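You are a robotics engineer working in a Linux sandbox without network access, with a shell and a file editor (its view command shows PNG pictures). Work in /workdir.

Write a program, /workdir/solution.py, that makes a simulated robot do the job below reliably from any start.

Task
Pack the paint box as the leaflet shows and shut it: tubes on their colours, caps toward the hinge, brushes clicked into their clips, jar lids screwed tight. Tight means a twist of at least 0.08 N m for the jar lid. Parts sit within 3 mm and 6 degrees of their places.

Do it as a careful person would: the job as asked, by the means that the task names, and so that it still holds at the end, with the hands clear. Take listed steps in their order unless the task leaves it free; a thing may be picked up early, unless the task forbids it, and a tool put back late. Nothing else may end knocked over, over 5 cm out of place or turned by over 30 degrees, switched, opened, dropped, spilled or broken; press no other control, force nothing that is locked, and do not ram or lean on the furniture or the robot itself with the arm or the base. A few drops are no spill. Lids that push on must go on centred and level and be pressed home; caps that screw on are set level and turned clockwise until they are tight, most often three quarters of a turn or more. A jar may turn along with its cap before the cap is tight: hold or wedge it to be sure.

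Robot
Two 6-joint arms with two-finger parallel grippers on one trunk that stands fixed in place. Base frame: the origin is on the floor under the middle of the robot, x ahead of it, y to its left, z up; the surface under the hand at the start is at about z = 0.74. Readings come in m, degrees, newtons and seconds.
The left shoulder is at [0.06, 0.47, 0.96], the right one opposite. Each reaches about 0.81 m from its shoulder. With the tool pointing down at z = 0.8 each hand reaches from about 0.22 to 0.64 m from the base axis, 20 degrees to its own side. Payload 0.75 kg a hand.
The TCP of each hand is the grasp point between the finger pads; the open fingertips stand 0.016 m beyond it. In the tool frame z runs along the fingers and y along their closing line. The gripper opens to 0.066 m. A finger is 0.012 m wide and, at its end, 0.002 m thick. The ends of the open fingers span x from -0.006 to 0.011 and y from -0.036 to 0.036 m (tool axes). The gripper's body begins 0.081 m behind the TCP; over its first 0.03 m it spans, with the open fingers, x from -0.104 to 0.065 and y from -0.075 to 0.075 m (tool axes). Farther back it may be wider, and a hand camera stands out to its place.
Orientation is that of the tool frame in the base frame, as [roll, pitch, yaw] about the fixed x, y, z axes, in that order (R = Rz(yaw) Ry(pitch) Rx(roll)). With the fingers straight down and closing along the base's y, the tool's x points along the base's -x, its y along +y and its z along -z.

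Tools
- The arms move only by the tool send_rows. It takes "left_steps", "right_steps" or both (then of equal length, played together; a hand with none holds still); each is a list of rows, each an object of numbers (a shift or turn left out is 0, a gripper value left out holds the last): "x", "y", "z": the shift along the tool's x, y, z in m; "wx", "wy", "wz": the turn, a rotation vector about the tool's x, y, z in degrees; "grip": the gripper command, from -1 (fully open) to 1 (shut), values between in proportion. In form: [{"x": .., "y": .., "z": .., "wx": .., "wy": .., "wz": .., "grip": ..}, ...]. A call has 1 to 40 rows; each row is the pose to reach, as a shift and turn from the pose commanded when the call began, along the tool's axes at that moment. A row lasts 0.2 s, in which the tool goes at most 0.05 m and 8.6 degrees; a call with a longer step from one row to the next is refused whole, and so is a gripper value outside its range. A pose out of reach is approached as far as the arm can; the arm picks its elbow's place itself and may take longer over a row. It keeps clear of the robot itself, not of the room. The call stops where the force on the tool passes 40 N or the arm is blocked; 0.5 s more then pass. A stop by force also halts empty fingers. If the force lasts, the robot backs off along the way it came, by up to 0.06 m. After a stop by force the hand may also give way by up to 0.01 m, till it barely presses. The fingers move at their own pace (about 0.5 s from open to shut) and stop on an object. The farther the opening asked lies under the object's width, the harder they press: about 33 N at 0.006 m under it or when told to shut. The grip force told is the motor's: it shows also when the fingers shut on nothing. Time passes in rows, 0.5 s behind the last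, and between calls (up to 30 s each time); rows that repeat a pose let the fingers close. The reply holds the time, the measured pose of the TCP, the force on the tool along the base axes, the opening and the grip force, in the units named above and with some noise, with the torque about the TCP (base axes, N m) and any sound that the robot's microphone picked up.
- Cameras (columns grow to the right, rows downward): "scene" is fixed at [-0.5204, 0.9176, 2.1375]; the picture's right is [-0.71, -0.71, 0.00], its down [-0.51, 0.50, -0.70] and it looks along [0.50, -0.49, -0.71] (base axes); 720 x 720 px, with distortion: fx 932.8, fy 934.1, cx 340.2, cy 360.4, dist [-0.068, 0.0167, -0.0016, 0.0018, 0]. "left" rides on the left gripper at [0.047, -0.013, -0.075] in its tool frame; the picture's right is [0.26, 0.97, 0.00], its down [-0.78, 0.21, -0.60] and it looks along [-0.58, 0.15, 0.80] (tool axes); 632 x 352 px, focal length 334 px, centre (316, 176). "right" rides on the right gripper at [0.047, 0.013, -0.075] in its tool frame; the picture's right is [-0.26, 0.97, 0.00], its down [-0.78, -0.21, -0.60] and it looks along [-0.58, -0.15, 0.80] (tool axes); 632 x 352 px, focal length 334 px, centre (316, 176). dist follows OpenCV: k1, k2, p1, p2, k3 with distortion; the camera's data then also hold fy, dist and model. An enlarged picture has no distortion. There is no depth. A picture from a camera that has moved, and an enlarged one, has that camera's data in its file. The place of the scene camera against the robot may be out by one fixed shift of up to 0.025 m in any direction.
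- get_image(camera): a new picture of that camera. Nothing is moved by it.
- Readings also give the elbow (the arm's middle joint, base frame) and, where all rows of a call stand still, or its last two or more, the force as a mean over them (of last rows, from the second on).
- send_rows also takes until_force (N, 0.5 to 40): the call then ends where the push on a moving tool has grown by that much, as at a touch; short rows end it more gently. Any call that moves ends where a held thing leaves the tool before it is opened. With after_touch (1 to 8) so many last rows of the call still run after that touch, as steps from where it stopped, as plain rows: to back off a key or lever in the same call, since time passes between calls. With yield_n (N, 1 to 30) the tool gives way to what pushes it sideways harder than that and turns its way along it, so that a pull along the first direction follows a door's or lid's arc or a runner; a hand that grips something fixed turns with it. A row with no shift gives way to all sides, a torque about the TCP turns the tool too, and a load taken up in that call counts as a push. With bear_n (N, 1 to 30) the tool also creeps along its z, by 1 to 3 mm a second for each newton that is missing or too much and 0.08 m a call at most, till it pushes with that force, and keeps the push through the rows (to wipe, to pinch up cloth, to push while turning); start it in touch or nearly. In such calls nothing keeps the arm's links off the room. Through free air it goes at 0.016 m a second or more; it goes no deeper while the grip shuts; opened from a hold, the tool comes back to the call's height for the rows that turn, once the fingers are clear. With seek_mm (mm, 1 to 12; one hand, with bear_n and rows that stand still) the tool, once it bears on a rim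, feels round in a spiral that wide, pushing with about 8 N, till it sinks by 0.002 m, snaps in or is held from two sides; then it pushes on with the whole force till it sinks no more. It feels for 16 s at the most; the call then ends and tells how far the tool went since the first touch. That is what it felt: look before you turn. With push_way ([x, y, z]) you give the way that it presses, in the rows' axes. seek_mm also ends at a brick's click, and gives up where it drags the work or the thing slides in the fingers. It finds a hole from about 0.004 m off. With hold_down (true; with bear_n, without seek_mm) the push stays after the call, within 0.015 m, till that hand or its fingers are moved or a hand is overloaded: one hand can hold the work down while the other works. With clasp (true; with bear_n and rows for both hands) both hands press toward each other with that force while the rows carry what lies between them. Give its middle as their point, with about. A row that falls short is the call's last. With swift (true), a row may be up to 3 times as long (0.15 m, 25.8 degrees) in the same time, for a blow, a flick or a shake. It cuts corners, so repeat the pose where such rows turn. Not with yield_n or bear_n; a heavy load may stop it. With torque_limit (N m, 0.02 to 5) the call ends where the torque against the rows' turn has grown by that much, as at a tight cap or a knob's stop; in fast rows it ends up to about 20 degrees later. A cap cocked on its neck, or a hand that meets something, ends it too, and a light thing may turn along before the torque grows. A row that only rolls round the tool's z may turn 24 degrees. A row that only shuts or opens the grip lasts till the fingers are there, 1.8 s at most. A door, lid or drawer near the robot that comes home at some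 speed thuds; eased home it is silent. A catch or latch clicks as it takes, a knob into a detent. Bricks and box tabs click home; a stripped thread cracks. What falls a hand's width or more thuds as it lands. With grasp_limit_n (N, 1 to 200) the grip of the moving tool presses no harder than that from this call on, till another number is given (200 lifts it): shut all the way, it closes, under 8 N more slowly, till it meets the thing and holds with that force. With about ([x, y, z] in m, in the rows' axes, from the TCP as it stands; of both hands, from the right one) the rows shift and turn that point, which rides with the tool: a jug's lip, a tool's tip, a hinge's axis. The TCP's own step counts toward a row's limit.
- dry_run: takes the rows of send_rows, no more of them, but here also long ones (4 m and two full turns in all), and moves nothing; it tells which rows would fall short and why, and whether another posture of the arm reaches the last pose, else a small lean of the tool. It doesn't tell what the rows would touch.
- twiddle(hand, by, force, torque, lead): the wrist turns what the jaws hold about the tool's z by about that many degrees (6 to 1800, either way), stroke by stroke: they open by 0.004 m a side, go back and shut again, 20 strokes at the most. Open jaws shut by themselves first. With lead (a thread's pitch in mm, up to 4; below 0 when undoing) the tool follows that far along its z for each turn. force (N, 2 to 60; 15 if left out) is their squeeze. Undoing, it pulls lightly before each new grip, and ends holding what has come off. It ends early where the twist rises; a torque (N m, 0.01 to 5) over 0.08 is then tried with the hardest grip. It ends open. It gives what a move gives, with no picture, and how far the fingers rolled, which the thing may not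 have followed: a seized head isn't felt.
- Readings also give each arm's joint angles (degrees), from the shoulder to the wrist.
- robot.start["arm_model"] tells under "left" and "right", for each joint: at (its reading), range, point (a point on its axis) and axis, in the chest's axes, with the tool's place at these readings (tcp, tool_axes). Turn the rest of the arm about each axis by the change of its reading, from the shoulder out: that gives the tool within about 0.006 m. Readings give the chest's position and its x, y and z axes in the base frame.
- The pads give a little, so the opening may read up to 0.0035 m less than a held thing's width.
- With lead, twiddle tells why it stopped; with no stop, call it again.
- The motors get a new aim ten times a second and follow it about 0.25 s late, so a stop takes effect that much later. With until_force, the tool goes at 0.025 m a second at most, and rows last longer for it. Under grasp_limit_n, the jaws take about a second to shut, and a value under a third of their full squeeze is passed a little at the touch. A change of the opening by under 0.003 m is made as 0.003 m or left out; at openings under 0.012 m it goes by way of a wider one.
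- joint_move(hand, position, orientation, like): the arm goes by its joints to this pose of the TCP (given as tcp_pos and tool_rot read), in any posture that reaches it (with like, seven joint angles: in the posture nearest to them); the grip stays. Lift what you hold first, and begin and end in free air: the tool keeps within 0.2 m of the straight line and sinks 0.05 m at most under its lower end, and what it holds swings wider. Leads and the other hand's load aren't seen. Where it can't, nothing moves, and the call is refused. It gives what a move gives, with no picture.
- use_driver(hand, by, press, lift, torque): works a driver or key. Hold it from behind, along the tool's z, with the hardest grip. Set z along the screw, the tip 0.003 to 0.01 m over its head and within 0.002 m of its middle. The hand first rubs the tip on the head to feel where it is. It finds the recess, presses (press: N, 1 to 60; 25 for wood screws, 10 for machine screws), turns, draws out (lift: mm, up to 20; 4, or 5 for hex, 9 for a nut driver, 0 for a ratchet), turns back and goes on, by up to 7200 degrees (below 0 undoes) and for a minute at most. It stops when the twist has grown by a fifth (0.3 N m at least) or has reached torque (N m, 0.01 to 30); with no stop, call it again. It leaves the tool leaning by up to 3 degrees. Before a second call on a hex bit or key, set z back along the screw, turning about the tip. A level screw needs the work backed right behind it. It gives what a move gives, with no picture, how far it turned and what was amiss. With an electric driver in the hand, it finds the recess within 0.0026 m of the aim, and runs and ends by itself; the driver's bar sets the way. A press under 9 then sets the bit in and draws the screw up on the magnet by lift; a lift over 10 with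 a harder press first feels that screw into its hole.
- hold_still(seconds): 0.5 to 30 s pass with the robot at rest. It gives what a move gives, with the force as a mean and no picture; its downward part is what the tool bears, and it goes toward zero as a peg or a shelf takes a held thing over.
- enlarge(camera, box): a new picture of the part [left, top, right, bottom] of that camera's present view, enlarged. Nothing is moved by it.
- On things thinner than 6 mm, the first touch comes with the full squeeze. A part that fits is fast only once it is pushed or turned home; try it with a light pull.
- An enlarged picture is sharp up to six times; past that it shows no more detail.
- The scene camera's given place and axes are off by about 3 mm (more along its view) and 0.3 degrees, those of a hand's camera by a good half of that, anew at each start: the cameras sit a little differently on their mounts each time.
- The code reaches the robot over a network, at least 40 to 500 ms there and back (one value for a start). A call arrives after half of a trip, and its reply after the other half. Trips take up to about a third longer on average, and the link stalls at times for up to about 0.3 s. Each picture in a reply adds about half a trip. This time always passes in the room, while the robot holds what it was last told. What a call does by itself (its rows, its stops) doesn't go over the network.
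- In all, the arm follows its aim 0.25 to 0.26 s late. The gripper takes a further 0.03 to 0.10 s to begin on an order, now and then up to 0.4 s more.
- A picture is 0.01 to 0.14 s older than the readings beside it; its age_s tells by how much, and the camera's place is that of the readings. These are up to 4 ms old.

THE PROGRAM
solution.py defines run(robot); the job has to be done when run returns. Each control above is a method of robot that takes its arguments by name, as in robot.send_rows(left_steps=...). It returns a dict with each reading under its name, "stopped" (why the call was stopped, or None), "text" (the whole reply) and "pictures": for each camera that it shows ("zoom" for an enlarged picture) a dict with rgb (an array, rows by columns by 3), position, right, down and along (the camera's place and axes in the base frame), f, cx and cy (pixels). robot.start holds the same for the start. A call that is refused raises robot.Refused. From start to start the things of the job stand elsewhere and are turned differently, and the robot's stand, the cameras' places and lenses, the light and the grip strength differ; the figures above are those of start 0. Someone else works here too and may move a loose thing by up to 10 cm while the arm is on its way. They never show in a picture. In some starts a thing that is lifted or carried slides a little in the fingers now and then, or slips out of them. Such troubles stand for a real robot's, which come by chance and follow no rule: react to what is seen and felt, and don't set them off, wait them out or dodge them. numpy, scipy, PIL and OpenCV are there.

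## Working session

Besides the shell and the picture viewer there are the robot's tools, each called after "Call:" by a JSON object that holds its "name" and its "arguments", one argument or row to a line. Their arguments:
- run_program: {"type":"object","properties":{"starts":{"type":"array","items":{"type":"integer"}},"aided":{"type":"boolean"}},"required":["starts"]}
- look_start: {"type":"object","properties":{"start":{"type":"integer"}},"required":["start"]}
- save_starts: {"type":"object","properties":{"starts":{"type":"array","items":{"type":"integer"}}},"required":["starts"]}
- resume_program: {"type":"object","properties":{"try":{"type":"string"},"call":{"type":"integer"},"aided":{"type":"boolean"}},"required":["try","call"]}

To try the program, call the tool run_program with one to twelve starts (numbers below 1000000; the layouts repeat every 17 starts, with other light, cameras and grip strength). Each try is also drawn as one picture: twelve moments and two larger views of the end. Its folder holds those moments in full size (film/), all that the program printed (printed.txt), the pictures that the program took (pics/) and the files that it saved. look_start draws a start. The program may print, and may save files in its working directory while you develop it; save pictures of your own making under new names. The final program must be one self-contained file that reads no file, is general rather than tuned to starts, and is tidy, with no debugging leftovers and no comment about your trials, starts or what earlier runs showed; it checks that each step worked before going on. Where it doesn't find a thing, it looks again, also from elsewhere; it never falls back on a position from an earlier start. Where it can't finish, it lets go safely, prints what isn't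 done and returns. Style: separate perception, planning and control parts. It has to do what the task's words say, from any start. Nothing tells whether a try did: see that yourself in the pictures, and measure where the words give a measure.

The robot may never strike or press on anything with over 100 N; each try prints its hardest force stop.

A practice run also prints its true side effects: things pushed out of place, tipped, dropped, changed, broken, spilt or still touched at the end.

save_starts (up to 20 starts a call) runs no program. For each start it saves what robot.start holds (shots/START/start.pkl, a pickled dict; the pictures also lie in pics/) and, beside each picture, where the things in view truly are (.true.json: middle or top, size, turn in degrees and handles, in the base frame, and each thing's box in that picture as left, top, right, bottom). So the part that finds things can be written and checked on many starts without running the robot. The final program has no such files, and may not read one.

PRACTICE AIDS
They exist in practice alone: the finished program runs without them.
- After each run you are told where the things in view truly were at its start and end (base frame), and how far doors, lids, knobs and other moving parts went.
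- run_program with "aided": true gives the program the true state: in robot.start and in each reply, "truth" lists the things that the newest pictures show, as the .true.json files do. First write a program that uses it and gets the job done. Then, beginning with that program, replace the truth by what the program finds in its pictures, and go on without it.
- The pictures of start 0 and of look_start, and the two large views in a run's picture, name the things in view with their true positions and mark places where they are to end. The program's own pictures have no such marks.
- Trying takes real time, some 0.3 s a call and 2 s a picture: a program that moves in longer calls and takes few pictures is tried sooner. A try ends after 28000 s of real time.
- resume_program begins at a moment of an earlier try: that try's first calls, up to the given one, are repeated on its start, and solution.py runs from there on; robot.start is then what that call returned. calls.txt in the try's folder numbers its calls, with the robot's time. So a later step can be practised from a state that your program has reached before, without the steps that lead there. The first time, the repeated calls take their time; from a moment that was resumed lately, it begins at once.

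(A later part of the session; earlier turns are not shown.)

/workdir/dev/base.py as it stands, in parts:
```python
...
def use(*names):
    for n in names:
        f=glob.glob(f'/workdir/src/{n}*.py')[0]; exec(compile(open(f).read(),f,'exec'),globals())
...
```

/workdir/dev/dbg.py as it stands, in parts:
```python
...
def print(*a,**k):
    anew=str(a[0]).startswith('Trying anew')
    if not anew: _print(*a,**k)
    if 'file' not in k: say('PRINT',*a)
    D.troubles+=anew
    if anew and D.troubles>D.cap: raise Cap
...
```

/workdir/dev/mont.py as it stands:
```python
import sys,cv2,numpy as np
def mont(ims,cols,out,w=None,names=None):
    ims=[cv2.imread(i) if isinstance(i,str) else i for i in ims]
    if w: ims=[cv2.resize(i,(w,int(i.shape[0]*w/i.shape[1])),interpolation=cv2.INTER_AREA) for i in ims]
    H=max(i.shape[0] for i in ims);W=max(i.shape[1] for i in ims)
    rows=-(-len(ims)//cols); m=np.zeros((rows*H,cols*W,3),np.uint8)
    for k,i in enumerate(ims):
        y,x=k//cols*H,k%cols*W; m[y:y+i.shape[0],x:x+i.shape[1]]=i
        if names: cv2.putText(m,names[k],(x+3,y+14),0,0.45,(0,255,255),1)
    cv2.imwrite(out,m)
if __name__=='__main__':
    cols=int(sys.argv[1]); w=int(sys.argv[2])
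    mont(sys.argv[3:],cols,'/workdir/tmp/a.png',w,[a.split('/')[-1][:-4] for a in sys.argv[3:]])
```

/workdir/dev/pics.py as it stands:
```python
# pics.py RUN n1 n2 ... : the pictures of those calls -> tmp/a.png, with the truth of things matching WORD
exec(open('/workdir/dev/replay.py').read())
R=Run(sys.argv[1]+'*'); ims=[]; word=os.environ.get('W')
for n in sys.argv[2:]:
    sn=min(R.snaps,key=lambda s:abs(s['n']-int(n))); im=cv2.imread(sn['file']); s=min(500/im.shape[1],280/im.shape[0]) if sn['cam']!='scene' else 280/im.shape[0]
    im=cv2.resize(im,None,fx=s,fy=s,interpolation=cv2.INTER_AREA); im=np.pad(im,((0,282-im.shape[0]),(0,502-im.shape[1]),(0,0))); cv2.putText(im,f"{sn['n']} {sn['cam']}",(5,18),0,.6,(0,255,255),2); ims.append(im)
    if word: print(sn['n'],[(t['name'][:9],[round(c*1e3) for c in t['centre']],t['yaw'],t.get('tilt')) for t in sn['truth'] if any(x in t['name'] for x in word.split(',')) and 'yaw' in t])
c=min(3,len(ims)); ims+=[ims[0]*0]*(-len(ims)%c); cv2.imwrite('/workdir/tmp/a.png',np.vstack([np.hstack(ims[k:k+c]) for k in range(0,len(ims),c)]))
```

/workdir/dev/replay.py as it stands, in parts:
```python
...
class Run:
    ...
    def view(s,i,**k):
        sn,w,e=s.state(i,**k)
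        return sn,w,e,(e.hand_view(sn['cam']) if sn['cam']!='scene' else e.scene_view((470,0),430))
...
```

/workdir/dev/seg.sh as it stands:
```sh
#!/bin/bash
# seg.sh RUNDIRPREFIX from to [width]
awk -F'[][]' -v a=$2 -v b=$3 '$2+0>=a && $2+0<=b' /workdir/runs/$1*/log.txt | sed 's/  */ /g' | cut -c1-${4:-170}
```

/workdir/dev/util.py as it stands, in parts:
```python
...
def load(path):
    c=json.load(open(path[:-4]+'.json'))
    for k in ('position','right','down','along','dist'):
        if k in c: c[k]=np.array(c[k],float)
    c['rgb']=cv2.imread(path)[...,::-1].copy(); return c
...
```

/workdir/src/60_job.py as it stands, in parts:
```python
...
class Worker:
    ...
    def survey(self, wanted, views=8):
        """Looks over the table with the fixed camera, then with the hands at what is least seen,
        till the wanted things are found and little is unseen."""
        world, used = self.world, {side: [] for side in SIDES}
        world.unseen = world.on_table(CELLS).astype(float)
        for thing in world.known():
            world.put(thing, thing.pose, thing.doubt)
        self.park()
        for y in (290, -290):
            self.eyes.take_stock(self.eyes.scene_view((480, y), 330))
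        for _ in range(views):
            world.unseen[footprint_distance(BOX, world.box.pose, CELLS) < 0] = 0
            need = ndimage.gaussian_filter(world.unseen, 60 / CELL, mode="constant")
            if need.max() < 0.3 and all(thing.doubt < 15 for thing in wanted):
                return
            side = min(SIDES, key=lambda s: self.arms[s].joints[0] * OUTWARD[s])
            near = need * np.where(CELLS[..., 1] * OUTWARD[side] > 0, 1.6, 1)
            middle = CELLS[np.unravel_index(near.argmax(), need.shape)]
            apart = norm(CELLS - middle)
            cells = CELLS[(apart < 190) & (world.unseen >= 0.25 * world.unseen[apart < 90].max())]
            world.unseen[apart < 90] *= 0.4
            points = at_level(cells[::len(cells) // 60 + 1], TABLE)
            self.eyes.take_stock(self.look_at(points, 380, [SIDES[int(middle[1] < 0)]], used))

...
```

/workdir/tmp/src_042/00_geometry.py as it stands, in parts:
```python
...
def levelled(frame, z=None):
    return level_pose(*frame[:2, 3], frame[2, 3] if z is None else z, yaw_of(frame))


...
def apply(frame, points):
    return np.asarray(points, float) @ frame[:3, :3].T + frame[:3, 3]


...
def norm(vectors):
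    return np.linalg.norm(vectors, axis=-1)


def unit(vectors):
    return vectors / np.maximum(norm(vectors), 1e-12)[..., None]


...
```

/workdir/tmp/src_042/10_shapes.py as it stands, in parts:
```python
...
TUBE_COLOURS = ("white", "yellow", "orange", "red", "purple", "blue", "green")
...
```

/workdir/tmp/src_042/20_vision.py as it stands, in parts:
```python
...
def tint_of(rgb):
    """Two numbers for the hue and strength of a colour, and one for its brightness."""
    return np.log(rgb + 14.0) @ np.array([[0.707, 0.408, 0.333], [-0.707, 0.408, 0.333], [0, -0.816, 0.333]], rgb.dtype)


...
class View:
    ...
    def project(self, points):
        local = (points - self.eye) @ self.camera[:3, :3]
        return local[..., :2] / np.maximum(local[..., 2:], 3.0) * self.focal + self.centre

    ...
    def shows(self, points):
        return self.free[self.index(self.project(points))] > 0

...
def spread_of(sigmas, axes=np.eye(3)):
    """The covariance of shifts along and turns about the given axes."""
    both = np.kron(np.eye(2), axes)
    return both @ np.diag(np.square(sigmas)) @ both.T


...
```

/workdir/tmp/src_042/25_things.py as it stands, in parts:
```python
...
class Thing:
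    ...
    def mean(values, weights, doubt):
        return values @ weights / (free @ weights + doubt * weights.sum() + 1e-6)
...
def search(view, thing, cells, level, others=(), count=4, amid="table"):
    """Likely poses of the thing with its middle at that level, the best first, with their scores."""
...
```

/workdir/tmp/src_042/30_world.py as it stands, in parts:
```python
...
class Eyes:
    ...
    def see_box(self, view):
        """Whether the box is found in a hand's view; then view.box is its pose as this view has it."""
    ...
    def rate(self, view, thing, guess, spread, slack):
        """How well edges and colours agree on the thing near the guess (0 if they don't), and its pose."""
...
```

View /workdir/tmp/a.png

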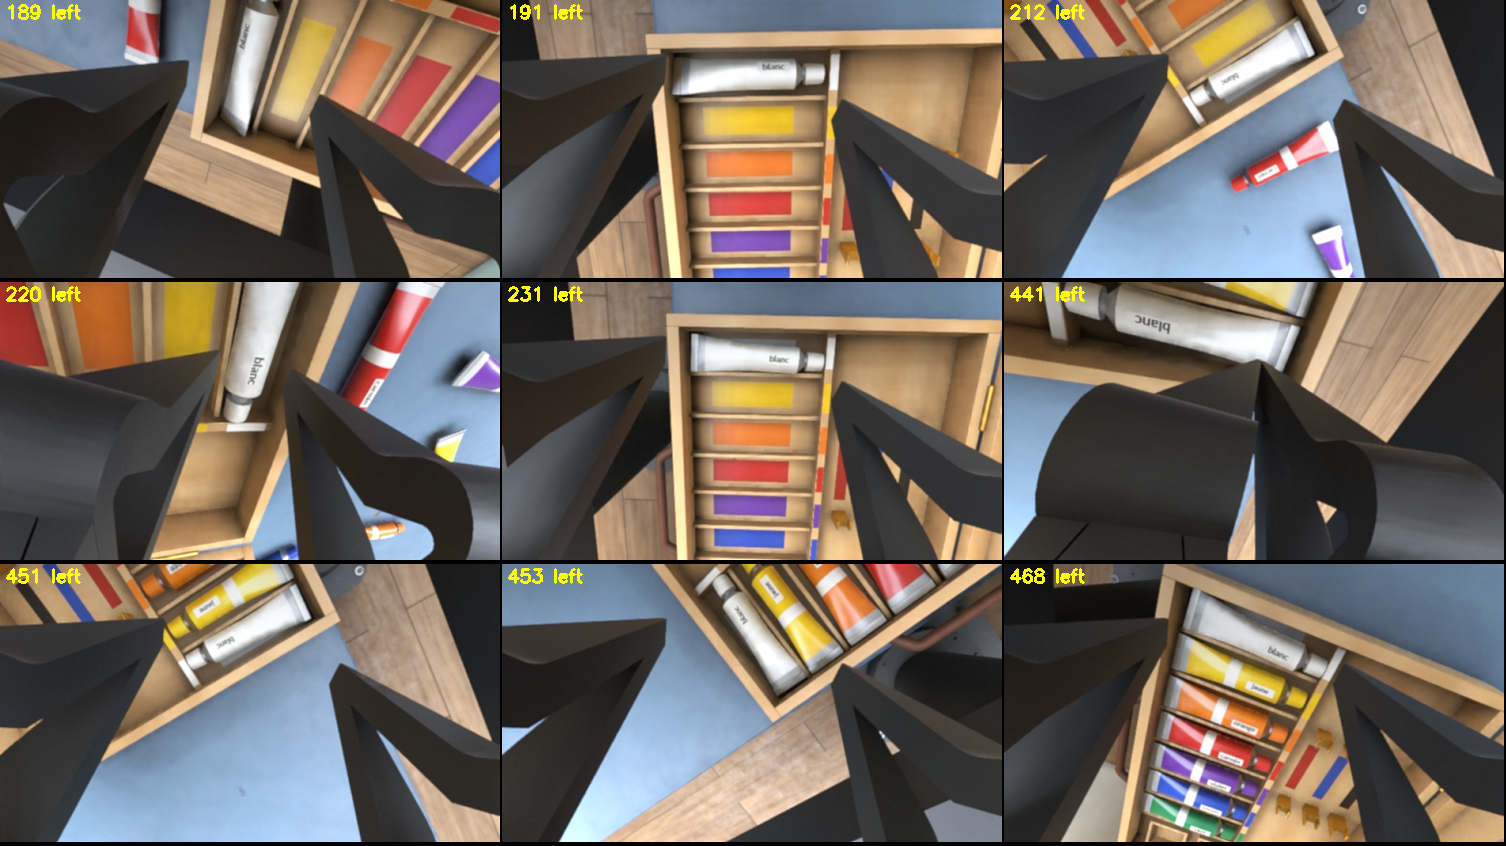

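```bash
cd /workdir; dev/seg.sh 043_start51 36 66 170| grep -v "boxfit\|settled\|recover"|head -30; echo ...; dev/seg.sh 043_start51 198 256 170| grep -v "boxfit\|settled\|recover"; W="red paint t" python3 dev/pics.py 043_start51 40 43 48 57 200 207 211 220 253
```

```text
[36] surveyed edge 236.0 box [472.5 6.8] white tube:12 yellow tube:12 orange tube:12 red tube:12 purple tube:12 blue tube:5 green tube:12 red brush:12 blue brush:12 black
[36] ===== pack white tube 0 t=153 real=296
[36] aside red tube
[36] take red tube left [493.5 220.1 749.3] tilt 12 [-30. 37. 95. 2. 35. -5.]
[39] ok red tube sup 0.95 n 225 col 0.81 sh 0.87 [490.8 218.3 749.3] err [4.8 1.3 0.3 0.2] 0 -0.3507016025804631
[43] NO red tube sup 0.00 n 329 col 0.00 sh 0.99 [490.8 218.3 749.7] err [-76.2 -46.7 -1.3 -92.8] 0 None
[43] NO red tube sup 0.00 n 264 col 0.00 sh 0.76 [481.2 202.8 749.7] err [-85.8 -62.2 -1.3 -82.8] 0 None
[43] still_shows False red tube
[43] PRINT Trying anew: the red tube is not where it was.
[46] ===== pack white tube 1 t=175 real=321
[50] seek_in_box red tube False 
[53] seek_in_box red tube False 
[66] surveyed edge 236.0 box [471.8 7.6] white tube:12 yellow tube:12 orange tube:12 red tube:6 purple tube:12 blue tube:5 green tube:12 red brush:12 blue brush:12 black 
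[66] aside jar
...
[198] ok orange tube sup 0.74 n 168 col 0.63 sh 0.50 [319.4 60.1 757.5] err [5.4 0.1 0.5 0.8] 0 5.422327475249398
[198] packed orange tube True (array([ 0.6, -0.9, -0. , 0.7]), 0) true [ 1. -1. -0.5 0. ] tilt 0
[198] ===== pack red tube 0 t=454 real=614
[198] take red tube left [573.1 270.6 749.3] tilt 0 [-21. 53. 63. 0. 64. -1.]
[200] NO red tube sup 0.36 n 219 col 0.51 sh 0.85 [570.6 266.8 749.9] err [ 3.6 1.8 -1.1 -88.6] 0 None
[200] NO red tube sup 0.37 n 221 col 0.51 sh 0.85 [570.8 266.7 749.9] err [ 3.8 1.7 -1.1 -88.8] 0 None
[200] PRINT Trying anew: the red tube is not where it was.
[201] grip 43.7 -> 43.7
[205] ===== pack red tube 1 t=469 real=627
[209] seek_in_box red tube False 
[211] seek_in_box red tube False 
[217] surveyed edge 236.0 box [374.4 5.6] white tube:3 yellow tube:3 orange tube:3 red tube:8 purple tube:12 blue tube:5 green tube:12 red brush:12 blue brush:12 black br
[217] take red tube left [582. 269.4 749.4] tilt 0 [-21. 59. 51. 0. 71. 10.]
[220] NO red tube sup 0.27 n 179 col 0.38 sh 0.54 [581.5 258.4 749.8] err [14.5 -6.6 -1.2 82.1] 0 2.257380697874123
[220] PRINT Trying anew: the red tube is not where it was.
[221] grip 43.7 -> 43.7
[225] ===== pack red tube 2 t=528 real=683
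[229] seek_in_box red tube False 
[232] seek_in_box red tube False 
[251] surveyed edge 236.0 box [373.8 5.4] white tube:3 yellow tube:3 orange tube:3 red tube:7 purple tube:12 blue tube:5 green tube:12 red brush:12 blue brush:12 black br
[251] take red tube left [572.4 266.5 749.3] tilt 12 [-22. 45. 80. -0. 44. 1.]
[253] NO red tube sup 0.37 n 235 col 0.46 sh 0.88 [570.5 266.1 750. ] err [ 3.5 1.1 -1. -89. ] 0 None
[253] NO red tube sup 0.37 n 235 col 0.46 sh 0.88 [570.5 266.1 750. ] err [ 3.5 1.1 -1. -89. ] 0 None
[253] PRINT Trying anew: the red tube is not where it was.
[256] ===== pack red tube 3 t=623 real=767
39 [('red paint', [486, 217, 749], 64.0, 0)]
43 [('red paint', [567, 265, 751], 157.0, 90)]
48 [('red paint', [567, 265, 751], 157.0, 90)]
56 [('red paint', [567, 265, 751], 157.0, 90)]
200 [('red paint', [567, 265, 751], 157.0, 90)]
207 [('red paint', [567, 265, 751], 157.0, 90)]
211 [('red paint', [567, 265, 751], 157.0, 90)]
220 [('red paint', [567, 265, 751], 157.0, 90)]
253 [('red paint', [567, 265, 751], 157.0, 90)]
```

View /workdir/tmp/a.png

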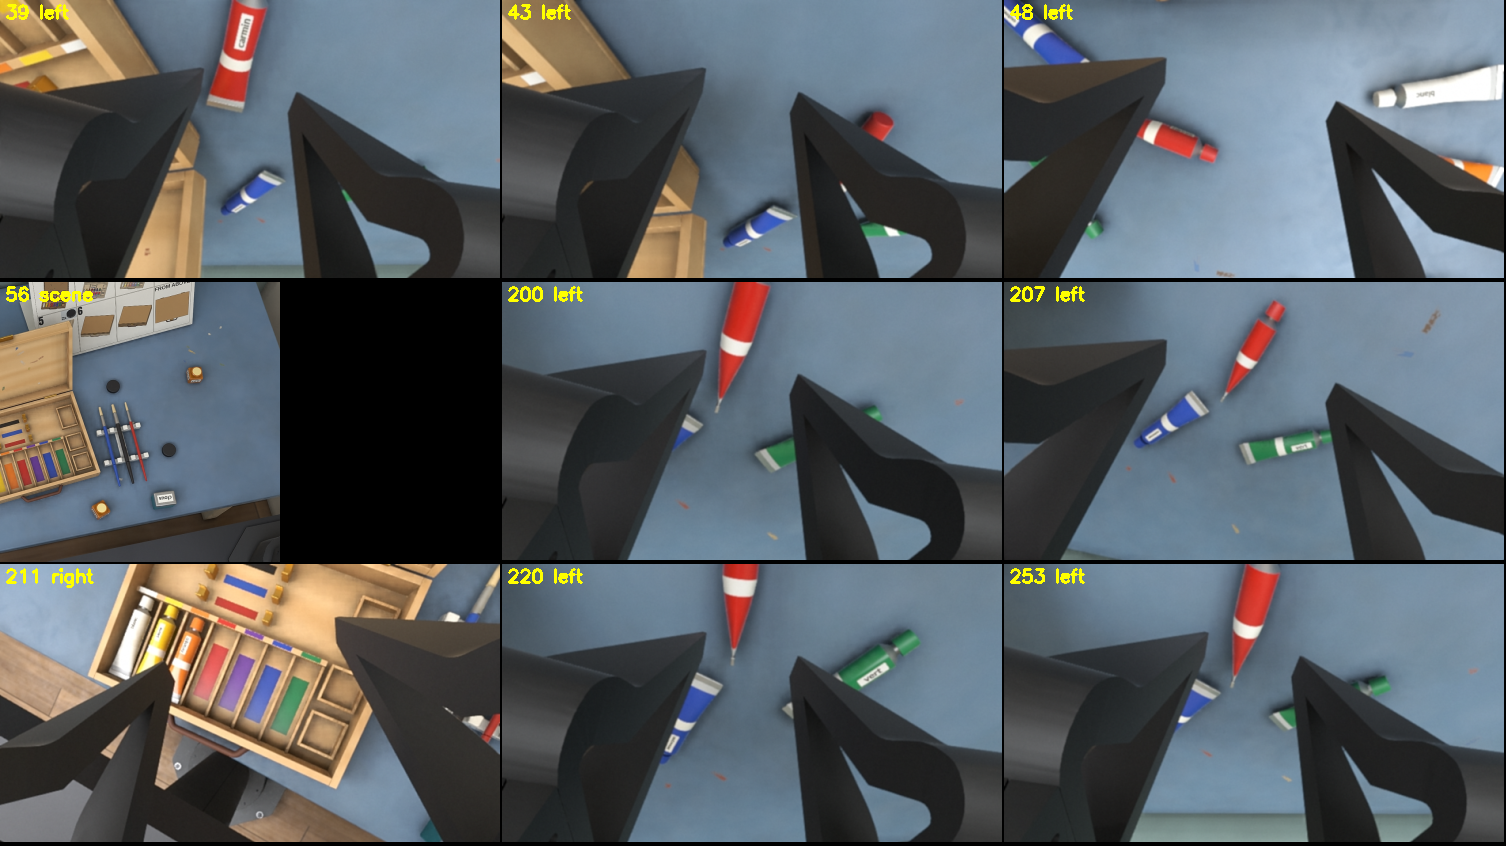

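```bash
cd /workdir; cat dev/replay.py; grep -h -B1 -A0 "righted" runs/0{39,40,41,42,43}_*/log.txt | grep -c righted; for r in runs/0{38,39,40,41,42,43}_*; do grep -E "packed .* tube False|righted" $r/log.txt | sed 's/  */ /g' | head -4 | sed "s/^/${r:5} /" | cut -c1-140; done | head -70
```

```text
exec(open('/workdir/dev/base.py').read())
use('10','20','25','30','40','45','50','60')
class FakeLink(Link):
    def __init__(s): pass
    def picture(s,c): return s.pic
    def enlarged(s,c,b): return s.pic
class Run:
    def __init__(s,name):
        s.dir=glob.glob(f'/workdir/runs/{name}')[0]; s.snaps=pickle.load(open(s.dir+'/snaps.pkl','rb'))
        files=sorted(f for f in glob.glob(s.dir+'/pics/*.png') if not os.path.basename(f).startswith('000'))
        files.sort(key=lambda f:int(os.path.basename(f).split('_')[0]))
        pos=[json.load(open(f[:-4]+'.json'))['position'] for f in files]; k=0
        for sn in s.snaps:
            j=k
            while j<len(files) and norm(np.array(pos[j])-sn['pos'])>2e-4: j+=1
            sn['file']=files[j] if j<len(files) else None
            if j<len(files): k=j+1
    def index(s,n): return [i for i,x in enumerate(s.snaps) if x['n']==n][0]
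    def state(s,i,final_cal=False,blank=False):
        sn=s.snaps[i]; link=FakeLink(); link.readings=sn['readings']; link.pic=raw(sn['file']); w=World()
        link.start={'pictures':{'scene':raw((glob.glob(s.dir+'/pics/000_scene.png')+['/workdir/start0/pics/000_scene.png'])[0])}}
        c=w.calibration; c.state,c.spread,c.mount=copy.deepcopy((s.snaps[-1] if final_cal else sn)['cal'])
        for t,(p,d,ib,pk,seat,*_) in zip([w.box,w.rest]+w.parts,sn['things']):
            if not blank or t is w.box: t.pose,t.doubt,t.in_box,t.packed=p,d,ib,pk
        if final_cal: w.put_box(c.box)
        w.cover=sn['cover']; w.edge=sn.get('edge',215); w.mark_clear(np.unpackbits(sn['clear'])[:w.clear.size].reshape(w.clear.shape)>0)
        e=Eyes(link,w); e.scene_shift=np.zeros(3) if sn.get('shift') is None else sn['shift']; return sn,w,e
    def view(s,i,**k):
        sn,w,e=s.state(i,**k)
        return sn,w,e,(e.hand_view(sn['cam']) if sn['cam']!='scene' else e.scene_view((470,0),430))
def tname(t): return {'tube':t.colour+' paint tube','brush':t.colour+' paint brush','jar':'wax jar','tin':'tack tin','lid':'jar lid','box':'paint box','rest':'-'}[t.kind]
def tru(truth,t,frame=None):
    ts=[tpose(x) for x in truth if x['name']==tname(t)]
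    if not ts: return None
    return ts[0] if frame is None else min(ts,key=lambda T:norm(T[:3,3]-frame[:3,3]))
def terr(truth,t,frame):
    T=None if frame is None else tru(truth,t,frame)
    return None if T is None else np.r_[frame[:3,3]-T[:3,3],wrap(yaw_of(frame)-yaw_of(T),t.period)]
def crop(v,im,k,T,r):
    u=(v.project(T[:3,3])+.5)*k; r=int(r*v.focal/norm(T[:3,3]-v.eye)*k); x,y=int(u[0]),int(u[1])
    im=cv2.copyMakeBorder(im,2000,2000,2000,2000,0); return im[2000+y-r:2000+y+r,2000+x-r:2000+x+r]
37
038_start1 [716] righted [ 2.3 0.8 -0.5 -2. ] tilt 0
038_start1 [727] righted [ 0.3 1.9 0.5 -1. ] tilt 11
038_start1 [864] righted [ 0.3 2. 0.5 -1. ] tilt 10
039_start2 [302] packed blue tube False (array([ 3.8, -0.3, -0.2, -2.4]), 30) true [ 4.3 -0.1 -0.5 -2. ] tilt 30
039_start2 [361] packed blue tube False (array([ 1.4, -1.1, -0. , -0.4]), 30) true [ 2. -0.2 -0.5 0. ] tilt 30
039_start2 [401] righted [ 0.1 2.9 -0.5 -1. ] tilt 0
039_start4 [123] packed white tube False (array([-4.3, -3.1, -2.8, 1.1]), -30) true [-3.3 -0.1 -0.5 1. ] tilt 30
039_start4 [139] righted [ 1.6 2.9 -0.5 -1. ] tilt 0
039_start4 [167] packed yellow tube False true [-270.1 101.8 -8.5 -119. ] tilt 0
039_start8 [199] packed white tube False true [-292. 150.1 -8.5 -121. ] tilt 0
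041_start18 [196] packed red tube False (array([ 1.3, 1.9, -0.1, -1.2]), 0) true [ 1.7 1.7 -0.5 -1. ] tilt 0
041_start19 [109] packed white tube False true [-390.6 126.1 -8.5 -180. ] tilt 0
041_start20 [149] packed white tube False (array([ 0.6, 2. , 0. , -0.1]), 0) true [ 0.4 1.3 -0.5 0. ] tilt 0
041_start20 [202] packed orange tube False (array([ 2.4, -1.2, -0. , -0.8]), 0) true [ 2.7 -0.9 -0.5 -1. ] tilt 0
041_start22 [287] packed blue tube False (array([ 4.3, -1.4, 0. , -2.9]), 30) true [ 3.6 -1.4 0.5 -3. ] tilt 20
041_start22 [350] righted [ 0.6 0.7 -0.5 -1. ] tilt 0
041_start25 [214] packed white tube False true [-286.2 156.5 -8.5 56. ] tilt 0
041_start32 [116] packed white tube False true [-90. 43.9 -8.5 179. ] tilt 0
042_start38 [126] packed white tube False (array([-5.3, -1. , -3.5, 4.1]), -30) true [-3.3 -0.1 -0.5 2. ] tilt 30
042_start38 [139] righted [ 0.6 1.9 -0.5 0. ] tilt 0
042_start38 [143] packed white tube False (array([ 0.6, 2.2, -0. , 0.1]), 0) true [ 0.6 1.9 -0.5 0. ] tilt 0
042_start40 [271] packed orange tube False (array([ 0.8, 2.2, -0. , -0.3]), 0) true [ 1.4 3. -0.5 0. ] tilt 0
042_start42 [206] packed white tube False true [-345.6 175.6 -8.5 -93. ] tilt 0
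042_start50 [169] packed white tube False (array([1.9, 1.1, 0. , 1. ]), 0) true [1.6 1.4 0.5 1. ] tilt 6
042_start50 [245] packed orange tube False (array([-2.3, 0.3, 0. , -0.3]), 0) true [-2.4 0.2 -0.5 0. ] tilt 0
043_start51 [315] packed purple tube False (array([ 3.9, 0.9, 0. , -3.6]), 0) true [ 3.3 1.3 -0.5 -3. ] tilt 0
043_start51 [395] packed green tube False (array([ 2.4, -2.6, -0. , -2.1]), 30) true [ 2.2 -2.3 -0.5 -2. ] tilt 30
043_start51 [411] righted [-0.6 1. -0.5 0. ] tilt 0
043_start53 [105] packed white tube False true [-410.9 106.5 -8.5 -179. ] tilt 0
043_start56 [274] packed blue tube False (array([ 2.3, -0.6, 0. , -1.3]), 30) true [ 1.9 -1.1 -0.5 -1. ] tilt 30
043_start56 [288] righted [ 0.1 2. -0.5 0. ] tilt 0
043_start56 [292] packed blue tube False (array([ 0.5, 2. , -0.1, 0.4]), 0) true [ 0.1 2. -0.5 0. ] tilt 0
043_start58 [162] packed white tube False (array([-3.7, 0.5, -2. , 5.8]), -30) true [-1.7 0.7 -0.5 4. ] tilt 30
043_start58 [175] righted [ 2.3 1.8 -0.5 -2. ] tilt 0
043_start58 [179] packed white tube False (array([ 1.9, 1.9, -0. , -2.3]), 0) true [ 2.3 1.8 -0.5 -2. ] tilt 0
043_start58 [329] packed blue tube False (array([-0.8, -2.5, -0. , -1.7]), 0) true [ 1.2 -0.8 -0.5 -1. ] tilt 0
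043_start59 [254] packed white tube False true [-293.4 103.1 -8.5 63. ] tilt 0
043_start64 [232] packed blue tube False true [-282.9 -25.1 -8.5 62. ] tilt 0
043_start65 [193] packed white tube False (array([ 0.6, -1.1, 0. , -0. ]), -30) true [ 0.3 -0.7 -0.5 0. ] tilt 30
043_start65 [210] righted [ 3.3 1.2 -0.5 -3. ] tilt 0
043_start65 [214] packed white tube False (array([ 4.2, 1.9, 0. , -3. ]), 0) true [ 3.3 1.2 -0.5 -3. ] tilt 0
043_start65 [365] packed purple tube False (array([ 1.9, 2. , -0. , -0.6]), 0) true [ 1.3 1.9 -0.5 -1. ] tilt 0
```

```bash
cd /workdir; python3 - <<'E'
import glob,re,collections
C=collections.defaultdict(list)
for d in sorted(glob.glob('runs/04[0-3]_*')):
    take=None;held=None
    for l in open(d+'/log.txt'):
        m=re.search(r'take (\w+) tube .* tilt (\d+)',l)
        if m: take=(m.group(1),int(m.group(2))); held=None
        m=re.search(r'held .* tilt (\d+)',l)
        if m: held=int(m.group(1))
        m=re.search(r'released \[(.*)\] tilt (\d+)',l)
        if m and take:
            v=list(map(float,m.group(1).split()))
            if abs(v[0])<8 and abs(v[1])<8: C[(take[0]=='white',take[1])].append(f"{held}>{m.group(2)}")
            take=None
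for k in sorted(C): print(k,dict(collections.Counter(C[k]).most_common()))
E
```

```text
(False, 0) {'0>0': 83, '1>0': 56, '2>0': 11, '3>0': 2}
(False, 8) {'0>0': 3, '1>0': 3, '5>0': 1, '179>180': 1}
(False, 12) {'1>0': 10, '0>0': 7, '2>0': 2}
(False, 14) {'1>0': 3, '0>0': 2, '2>0': 1, '3>0': 1}
(False, 16) {'2>0': 1, '7>30': 1}
(False, 18) {'180>180': 1}
(False, 20) {'3>0': 1, '0>20': 1, '5>5': 1}
(False, 22) {'0>0': 1, '1>0': 1}
(False, 24) {'1>0': 4, '0>0': 1}
(False, 25) {'1>0': 2}
(False, 29) {'3>30': 1}
(False, 35) {'0>0': 2}
(True, 16) {'1>0': 7, '0>0': 6, '5>0': 3, '4>0': 2, '2>1': 1, '10>5': 1, '15>9': 1, '1>1': 1, '4>6': 1, '2>0': 1, '4>15': 1, '34>30': 1}
(True, 20) {'2>0': 1}
(True, 22) {'1>0': 2, '4>30': 1, '4>3': 1}
(True, 25) {'2>4': 1, '1>0': 1}
```

```bash
cd /workdir; cat dev/base.py | head -30; cat > dev/t39.py <<'E'
# strips of tube labels for feature tests
exec(open('/workdir/dev/replay.py').read())
out=[]
for name in sys.argv[2:]:
    R=Run(name)
    for i,sn in enumerate(R.snaps):
        if sn['cam']=='scene' or sn['file'] is None or i+1>=len(R.snaps) or sn['n']<40: continue
        eye=np.array(sn['pos'])*1e3; nx=R.snaps[i+1]['things']; cand=[]
        for k in range(7):
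            p=nx[2+k][0]; ts=[t for t in sn['truth'] if t['name']==TUBE_COLOURS[k]+' paint tube']
            if p is None or not ts or nx[2+k][1]>8: continue
            if norm(p[:3,3]-eye)<270 and norm(p[:3,3]-np.array(ts[0]['centre'])*1e3)<12:
                changed=sn['things'][2+k][0] is None or not np.array_equal(sn['things'][2+k][2] if nx[2+k][2] is not None else sn['things'][2+k][0], nx[2+k][2] if nx[2+k][2] is not None else p)
                if changed or ts[0]['tilt']>45: cand.append((k,p,ts[0]['tilt'],changed))
        if not cand: continue
        sn,w,e,v=R.view(i)
        if any(nx[2+k][2] is not None for k,*_ in cand): e.see_box(v)
        for k,p,tilt,changed in cand:
            t=w.tubes[k]; r,f=e.rate(v,t,levelled(p),spread_of((8,8,.1,.2,.2,8)),(5,5,5))
            if r==0 and tilt!=90: continue
            angles=np.arange(-80,81,4.0); frame=levelled(f)
            normals=np.sin(np.radians(angles))[:,None,None]*X+np.cos(np.radians(angles))[:,None,None]*Z
            points=apply(frame,9.5*normals+np.outer(np.arange(0,30.1,.5),Y))
            facing=((normals@frame[:3,:3].T)*unit(v.eye-points)).sum(2)
            strip=cv2.remap(v.rgb,v.project(points).astype(np.float32),None,cv2.INTER_LINEAR)
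            out.append(dict(run=name,n=sn['n'],k=k,tilt=tilt,far=norm(f[:3,3]-v.eye),strip=strip,facing=facing,shows=v.shows(points),inbox=nx[2+k][2] is not None,gain=v.gain))
    print(name,len(out),flush=True)
pickle.dump(out,open(sys.argv[1],'wb'))
E
(python3 dev/t39.py tmp/strips1.pkl 043_start52 043_start51 043_start53 043_start55 043_start56 043_start58 042_start35 042_start38 042_start40 > tmp/o1.txt 2>&1 &  python3 dev/t39.py tmp/strips2.pkl 043_start66 043_start59 043_start60 043_start63 043_start64 042_start37 042_start39 042_start44 042_start45 042_start50 > tmp/o2.txt 2>&1; wait); tail -n3 tmp/o1.txt tmp/o2.txt
```

```text
import glob,json,pickle,sys,time,os
sys.path.insert(0,'/workdir/dev')
from mont import mont
def use(*names):
    for n in names:
        f=glob.glob(f'/workdir/src/{n}*.py')[0]; exec(compile(open(f).read(),f,'exec'),globals())
def raw(path):
    c=json.load(open(path[:-4]+'.json')); c['rgb']=cv2.imread(path)[...,::-1].copy(); return c
def campose(c): return pose(np.array(c['position'])*1e3,Rotation.from_matrix(np.c_[c['right'],c['down'],c['along']]).as_matrix())
def toolof(st,s): return pose(np.array(st[s+'_tcp_pos'])*1e3,Rotation.from_euler('xyz',st[s+'_tool_rot'],degrees=True).as_matrix())
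use('00')
np.set_printoptions(precision=2,suppress=True,linewidth=170)
def shape_of(name):
    w=name.split()
    if w[-1]=='tube': return SH.setdefault(name,None) or SH.__setitem__(name,tube_shape(w[0])) or SH[name]
    if w[-1]=='brush': return SH.setdefault(name,None) or SH.__setitem__(name,brush_shape(w[0])) or SH[name]
    return {'wax jar':JAR,'tack tin':TIN,'jar lid':LID,'paint box':BOX}[name]
SH={}
def tpose(t):
    T=level_pose(*np.array(t['centre'])*1e3,t['yaw']); return T@pose((0,10.7,-18)) if t['name']=='paint box' else T
def truth(s):
    T={}
    for c in('scene','left','right'):
        for t in json.load(open(f'/workdir/shots/{s}/pics/000_{c}.true.json'))['things']:
            if 'size' in t: T[t['name'],tuple(t['centre'])]=t
    return list(T.values())
def draw(v,fits=(),k=1,mask=True):
    im=np.clip(v.rgb*v.gain,0,255).astype('u1')[...,::-1].copy()
    if k!=1: im=cv2.resize(im,None,fx=k,fy=k,interpolation=cv2.INTER_CUBIC)
    if mask: cv2.drawContours(im,[c*k for c in cv2.findContours(v.free,cv2.RETR_LIST,1)[0]],-1,(255,0,255),1)
==> tmp/o1.txt <==
042_start35 201
042_start38 224
042_start40 253

==> tmp/o2.txt <==
042_start44 194
042_start45 213
042_start50 245
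```

```bash
cd /workdir; cat > dev/t40.py <<'E'
exec(open('/workdir/dev/base.py').read()); use('10','20')
S=pickle.load(open('tmp/strips1.pkl','rb'))+pickle.load(open('tmp/strips2.pkl','rb'))
ang=np.arange(-80,81,4.0); ys=np.arange(0,30.1,.5)
rows=[]
for s in S:
    zone=(ys>=9)&(ys<=25); ring=(ys>=1.5)&(ys<=3.5)
    shown=(s['shows']&(s['facing']>.25))[:,zone|ring].all(1)&(np.abs(ang)<=64)
    cov=shown[np.abs(ang)<=36].mean()
    t=tint_of(s['strip'])
    A=norm(t[:,zone]-t[:,ring].mean(1,keepdims=True)).mean(1)*shown
    hp=t[:,:,2]-ndimage.gaussian_filter1d(t[:,:,2],4,axis=1,mode='nearest')
    B=np.abs(hp[:,zone]).mean(1)*shown
    f=lambda m:ndimage.uniform_filter1d(m,9,mode='constant')
    g=lambda m:ndimage.minimum_filter1d(m,7,mode='constant')
    s.update(cov=cov,A=f(A).max(),Amin=g(A).max(),B=f(B).max(),angA=np.average(ang,weights=1e-9+A**2*(np.abs(ang-ang[f(A).argmax()])<=24)),angB=np.average(ang,weights=1e-9+B**2*(np.abs(ang-ang[f(B).argmax()])<=24)))
G=[s for s in S if s['cov']>=.85]
print(len(S),len(G))
for nm,sel in (('col up',lambda s:s['k']>0 and s['tilt']<45),('white up',lambda s:s['k']==0 and s['tilt']<45),('90',lambda s:45<s['tilt']<120),('down',lambda s:s['tilt']>120)):
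    for lo,hi in ((0,180),(180,275)):
        H=[s for s in G if sel(s) and lo<=s['far']<hi]
        if H: print(nm,lo,len(H),*[f"\n     {k} {np.percentile([s[k] for s in H],[0,1,5,50,95,100]).round(3).tolist()}" for k in ('A','Amin','B')])
H=[s for s in G if s['tilt']<4]
for k in ('angA','angB'): print(k,np.percentile([s[k] for s in H],[0,1,5,50,95,99,100]))
up=sorted([s for s in G if s['tilt']<45],key=lambda s:s['B'])[:16]; dn=sorted([s for s in G if s['tilt']>45],key=lambda s:-s['B'])[:16]
ims=[]
for s in up+dn+[up[0]]*(32-len(up+dn)):
    im=cv2.resize(np.clip(s['strip'],0,255).astype('u1')[...,::-1],(183,123)); cv2.putText(im,f"{s['tilt']} {s['far']:.0f} B{s['B']:.3f}",(2,14),0,.45,(0,255,0),1); ims.append(im)
cv2.imwrite('tmp/a.png',np.vstack([np.hstack(ims[k:k+8]) for k in range(0,32,8)]))
E
python3 dev/t40.py
```

```text
498 446
col up 0 272 
     A [0.353, 0.404, 0.514, 0.871, 1.323, 1.421] 
     Amin [0.218, 0.231, 0.324, 0.761, 1.241, 1.399] 
     B [0.026, 0.042, 0.054, 0.099, 0.206, 0.291]
col up 180 63 
     A [0.361, 0.373, 0.434, 0.795, 1.128, 1.244] 
     Amin [0.222, 0.227, 0.255, 0.618, 1.049, 1.165] 
     B [0.038, 0.04, 0.048, 0.074, 0.145, 0.2]
white up 0 62 
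     A [0.041, 0.073, 0.122, 0.186, 0.297, 0.414] 
     Amin [0.022, 0.023, 0.03, 0.07, 0.15, 0.236] 
     B [0.01, 0.035, 0.055, 0.096, 0.159, 0.212]
white up 180 18 
     A [0.104, 0.106, 0.114, 0.175, 0.283, 0.312] 
     Amin [0.032, 0.034, 0.041, 0.065, 0.099, 0.108] 
     B [0.04, 0.041, 0.042, 0.074, 0.114, 0.122]
90 0 2 
     A [0.25, 0.251, 0.251, 0.262, 0.273, 0.274] 
     Amin [0.16, 0.161, 0.162, 0.178, 0.193, 0.195] 
     B [0.021, 0.022, 0.022, 0.023, 0.024, 0.024]
down 0 13 
     A [0.056, 0.056, 0.058, 0.15, 0.494, 0.58] 
     Amin [0.032, 0.034, 0.039, 0.085, 0.445, 0.513] 
     B [0.008, 0.009, 0.009, 0.018, 0.035, 0.037]
down 180 16 
     A [0.057, 0.059, 0.063, 0.177, 0.429, 0.474] 
     Amin [0.035, 0.036, 0.042, 0.125, 0.378, 0.432] 
     B [0.01, 0.01, 0.013, 0.025, 0.052, 0.053]
angA [-15.53 -10.58  -8.02   2.71  12.27  14.12  16.07]
angB [-7.89 -6.   -4.61  1.43  5.8   6.77  7.52]
```

View /workdir/tmp/a.png

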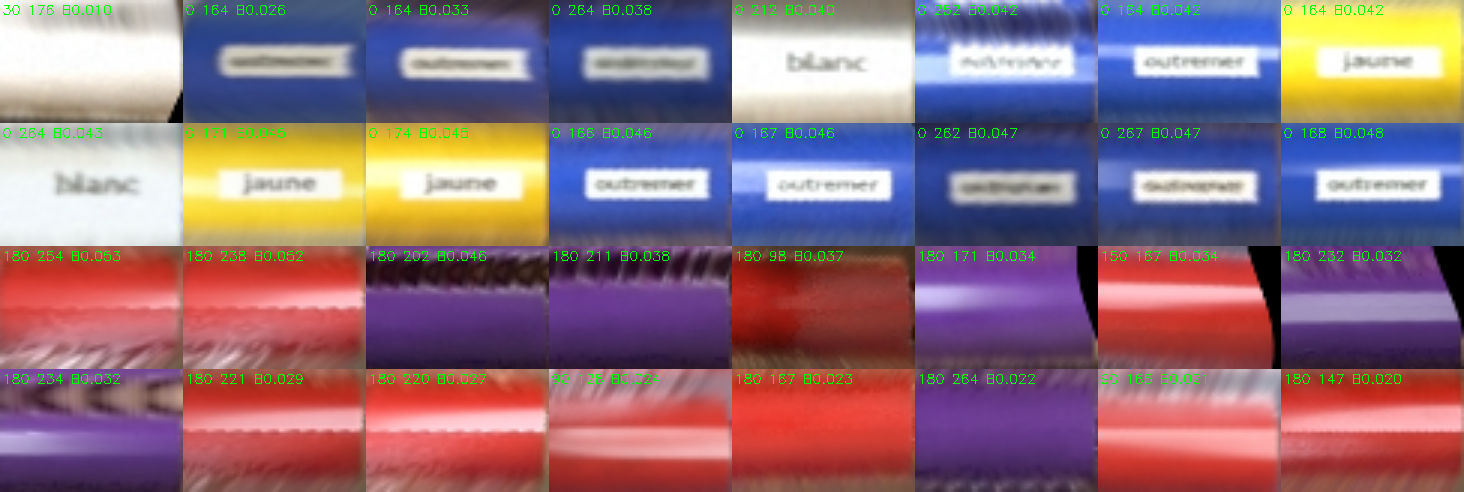

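```bash
cd /workdir; cat > dev/t40.py <<'E'
exec(open('/workdir/dev/base.py').read()); use('10','20')
S=pickle.load(open('tmp/strips1.pkl','rb'))+pickle.load(open('tmp/strips2.pkl','rb'))
ang=np.arange(-80,81,4.0); ys=np.arange(0,30.1,.5)
for sig,fac,lo_,hi_,win in ((4,.25,9,25,9),(4,.45,5,28,7),(8,.45,3,28,7),(8,.45,5,26,7),(12,.45,2,28,7),(8,.55,3,28,7),(8,.45,3,28,5)):
  for s in S:
    zone=(ys>=lo_)&(ys<=hi_)
    shown=(s['shows']&(s['facing']>fac))[:,zone].all(1)&(np.abs(ang)<=64)
    cov=shown[np.abs(ang)<=36].mean()
    t=tint_of(s['strip'])[:,zone,2]
    B=np.abs(t-ndimage.gaussian_filter1d(t,sig,axis=1,mode='nearest')).mean(1)*shown
    f=lambda m:ndimage.uniform_filter1d(m,win,mode='constant')
    s.update(cov=cov,B=f(B).max(),angB=np.average(ang,weights=1e-9+B**2*(np.abs(ang-ang[f(B).argmax()])<=24)))
  G=[s for s in S if s['cov']>=.85]
  print(sig,fac,lo_,hi_,win,len(G),end=' | ')
  for nm,sel in (('col',lambda s:s['k']>0 and s['tilt']<45),('white',lambda s:s['k']==0 and s['tilt']<45)):
    print(nm,np.sort([s['B'] for s in G if sel(s)])[:4].round(3).tolist(),end=' ')
  print('down',np.sort([s['B'] for s in G if s['tilt']>45])[::-1][:5].round(3).tolist(),np.percentile([s['angB'] for s in G if s['tilt']<4],[0,100]),np.abs([s['angB'] for s in G if s['tilt']==30]).round())
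print([(s['run'],s['n'],s['inbox']) for s in G if s['tilt']<45 and s['B']<.03])
E
python3 dev/t40.py; grep -n "yaw_of\|roll_of\|tilt_of\|rolled(\|RESTING\|TIPPED" src/45_ways.py src/50_control.py | cut -c1-170
```

```text
4 0.25 9 25 9 450 | col [0.019999999552965164, 0.020999999716877937, 0.027000000700354576, 0.03400000184774399] white [0.00800000037997961, 0.03799999877810478, 0.041999999433755875, 0.04699999839067459] down [0.050999999046325684, 0.05000000074505806, 0.041999999433755875, 0.03700000047683716, 0.035999998450279236] [-8.32 10.12] [32. 19. 27. 33. 35. 28. 31. 31. 26. 29. 27. 30. 30. 54. 32. 32.]
4 0.45 5 28 7 377 | col [0.05400000140070915, 0.054999999701976776, 0.054999999701976776, 0.0560000017285347] white [0.006000000052154064, 0.041999999433755875, 0.0430000014603138, 0.050999999046325684] down [0.03099999949336052, 0.028999999165534973, 0.02500000037252903, 0.02500000037252903, 0.024000000208616257] [-6.22  8.07] [30. 18. 26. 33. 31. 24. 31. 28. 30. 24. 30. 28. 39. 35. 32.]
8 0.45 3 28 7 376 | col [0.07000000029802322, 0.07599999755620956, 0.07699999958276749, 0.08699999749660492] white [0.00800000037997961, 0.05400000140070915, 0.057999998331069946, 0.05900000035762787] down [0.054999999701976776, 0.032999999821186066, 0.03200000151991844, 0.028999999165534973, 0.028999999165534973] [-7.67  9.81] [30. 18. 25. 33. 31. 23. 32. 27. 30. 22. 30. 28. 38. 35. 32.]
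8 0.45 5 26 7 427 | col [0.06499999761581421, 0.06499999761581421, 0.06499999761581421, 0.06700000166893005] white [0.012000000104308128, 0.061000000685453415, 0.06599999964237213, 0.06599999964237213] down [0.05700000002980232, 0.0430000014603138, 0.03099999949336052, 0.029999999329447746, 0.029999999329447746] [-6.1   9.02] [30. 18. 26. 33. 31. 24. 31. 28. 30. 24. 30. 28. 56. 32. 32.]
12 0.45 2 28 7 375 | col [0.08100000023841858, 0.08699999749660492, 0.09000000357627869, 0.09600000083446503] white [0.008999999612569809, 0.06400000303983688, 0.06499999761581421, 0.07400000095367432] down [0.07800000160932541, 0.04100000113248825, 0.03999999910593033, 0.03700000047683716, 0.03500000014901161] [-9.21 10.52] [29. 18. 25. 34. 32. 22. 32. 26. 30. 30. 27. 38. 34. 31.]
8 0.55 3 28 7 363 | col [0.07000000029802322, 0.07599999755620956, 0.07699999958276749, 0.08699999749660492] white [0.039000000804662704, 0.05400000140070915, 0.057999998331069946, 0.05900000035762787] down [0.05400000140070915, 0.03200000151991844, 0.028999999165534973, 0.02800000086426735, 0.02500000037252903] [-7.67  9.81] [27. 18. 24. 33. 26. 31. 23. 30. 22. 30. 24. 34. 32.]
8 0.45 3 28 5 376 | col [0.07599999755620956, 0.08299999684095383, 0.08500000089406967, 0.09399999678134918] white [0.00800000037997961, 0.06599999964237213, 0.0689999982714653, 0.07100000232458115] down [0.0560000017285347, 0.03700000047683716, 0.03700000047683716, 0.03700000047683716, 0.03200000151991844] [-7.67  9.81] [30. 18. 25. 33. 31. 23. 32. 27. 30. 22. 30. 28. 38. 34. 31.]
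[('042_start38', 121, True)]
src/45_ways.py:65:    upright = rolled(np.eye(4), -roll_of(thing.pose) if thing.kind == "tube" and thing.pose is not None else 0)
src/45_ways.py:180:    roll = roll_of(thing.pose) if thing.kind == "tube" else 0
src/45_ways.py:185:        return spots + [rolled(spot, math.copysign(30, roll)) for spot in spots if abs(roll) > 15]
src/45_ways.py:244:            and abs(wrap(yaw_of(box) - HANDY_YAW)) < 6 and jar_reach(box) < 580)
src/45_ways.py:258:    start = (*world.box.pose[:2, 3], yaw_of(world.box.pose))
src/45_ways.py:270:    start = np.r_[world.box.pose[:2, 3], yaw_of(world.box.pose)]
src/45_ways.py:324:        turned = np.array([abs(wrap(yaw_of(frame) - HANDY_YAW)) < 40 for frame in poses])
src/45_ways.py:358:            lead = np.clip(2 * wrap(yaw_of(frame) - yaw_of(before)), -28, 28)
```

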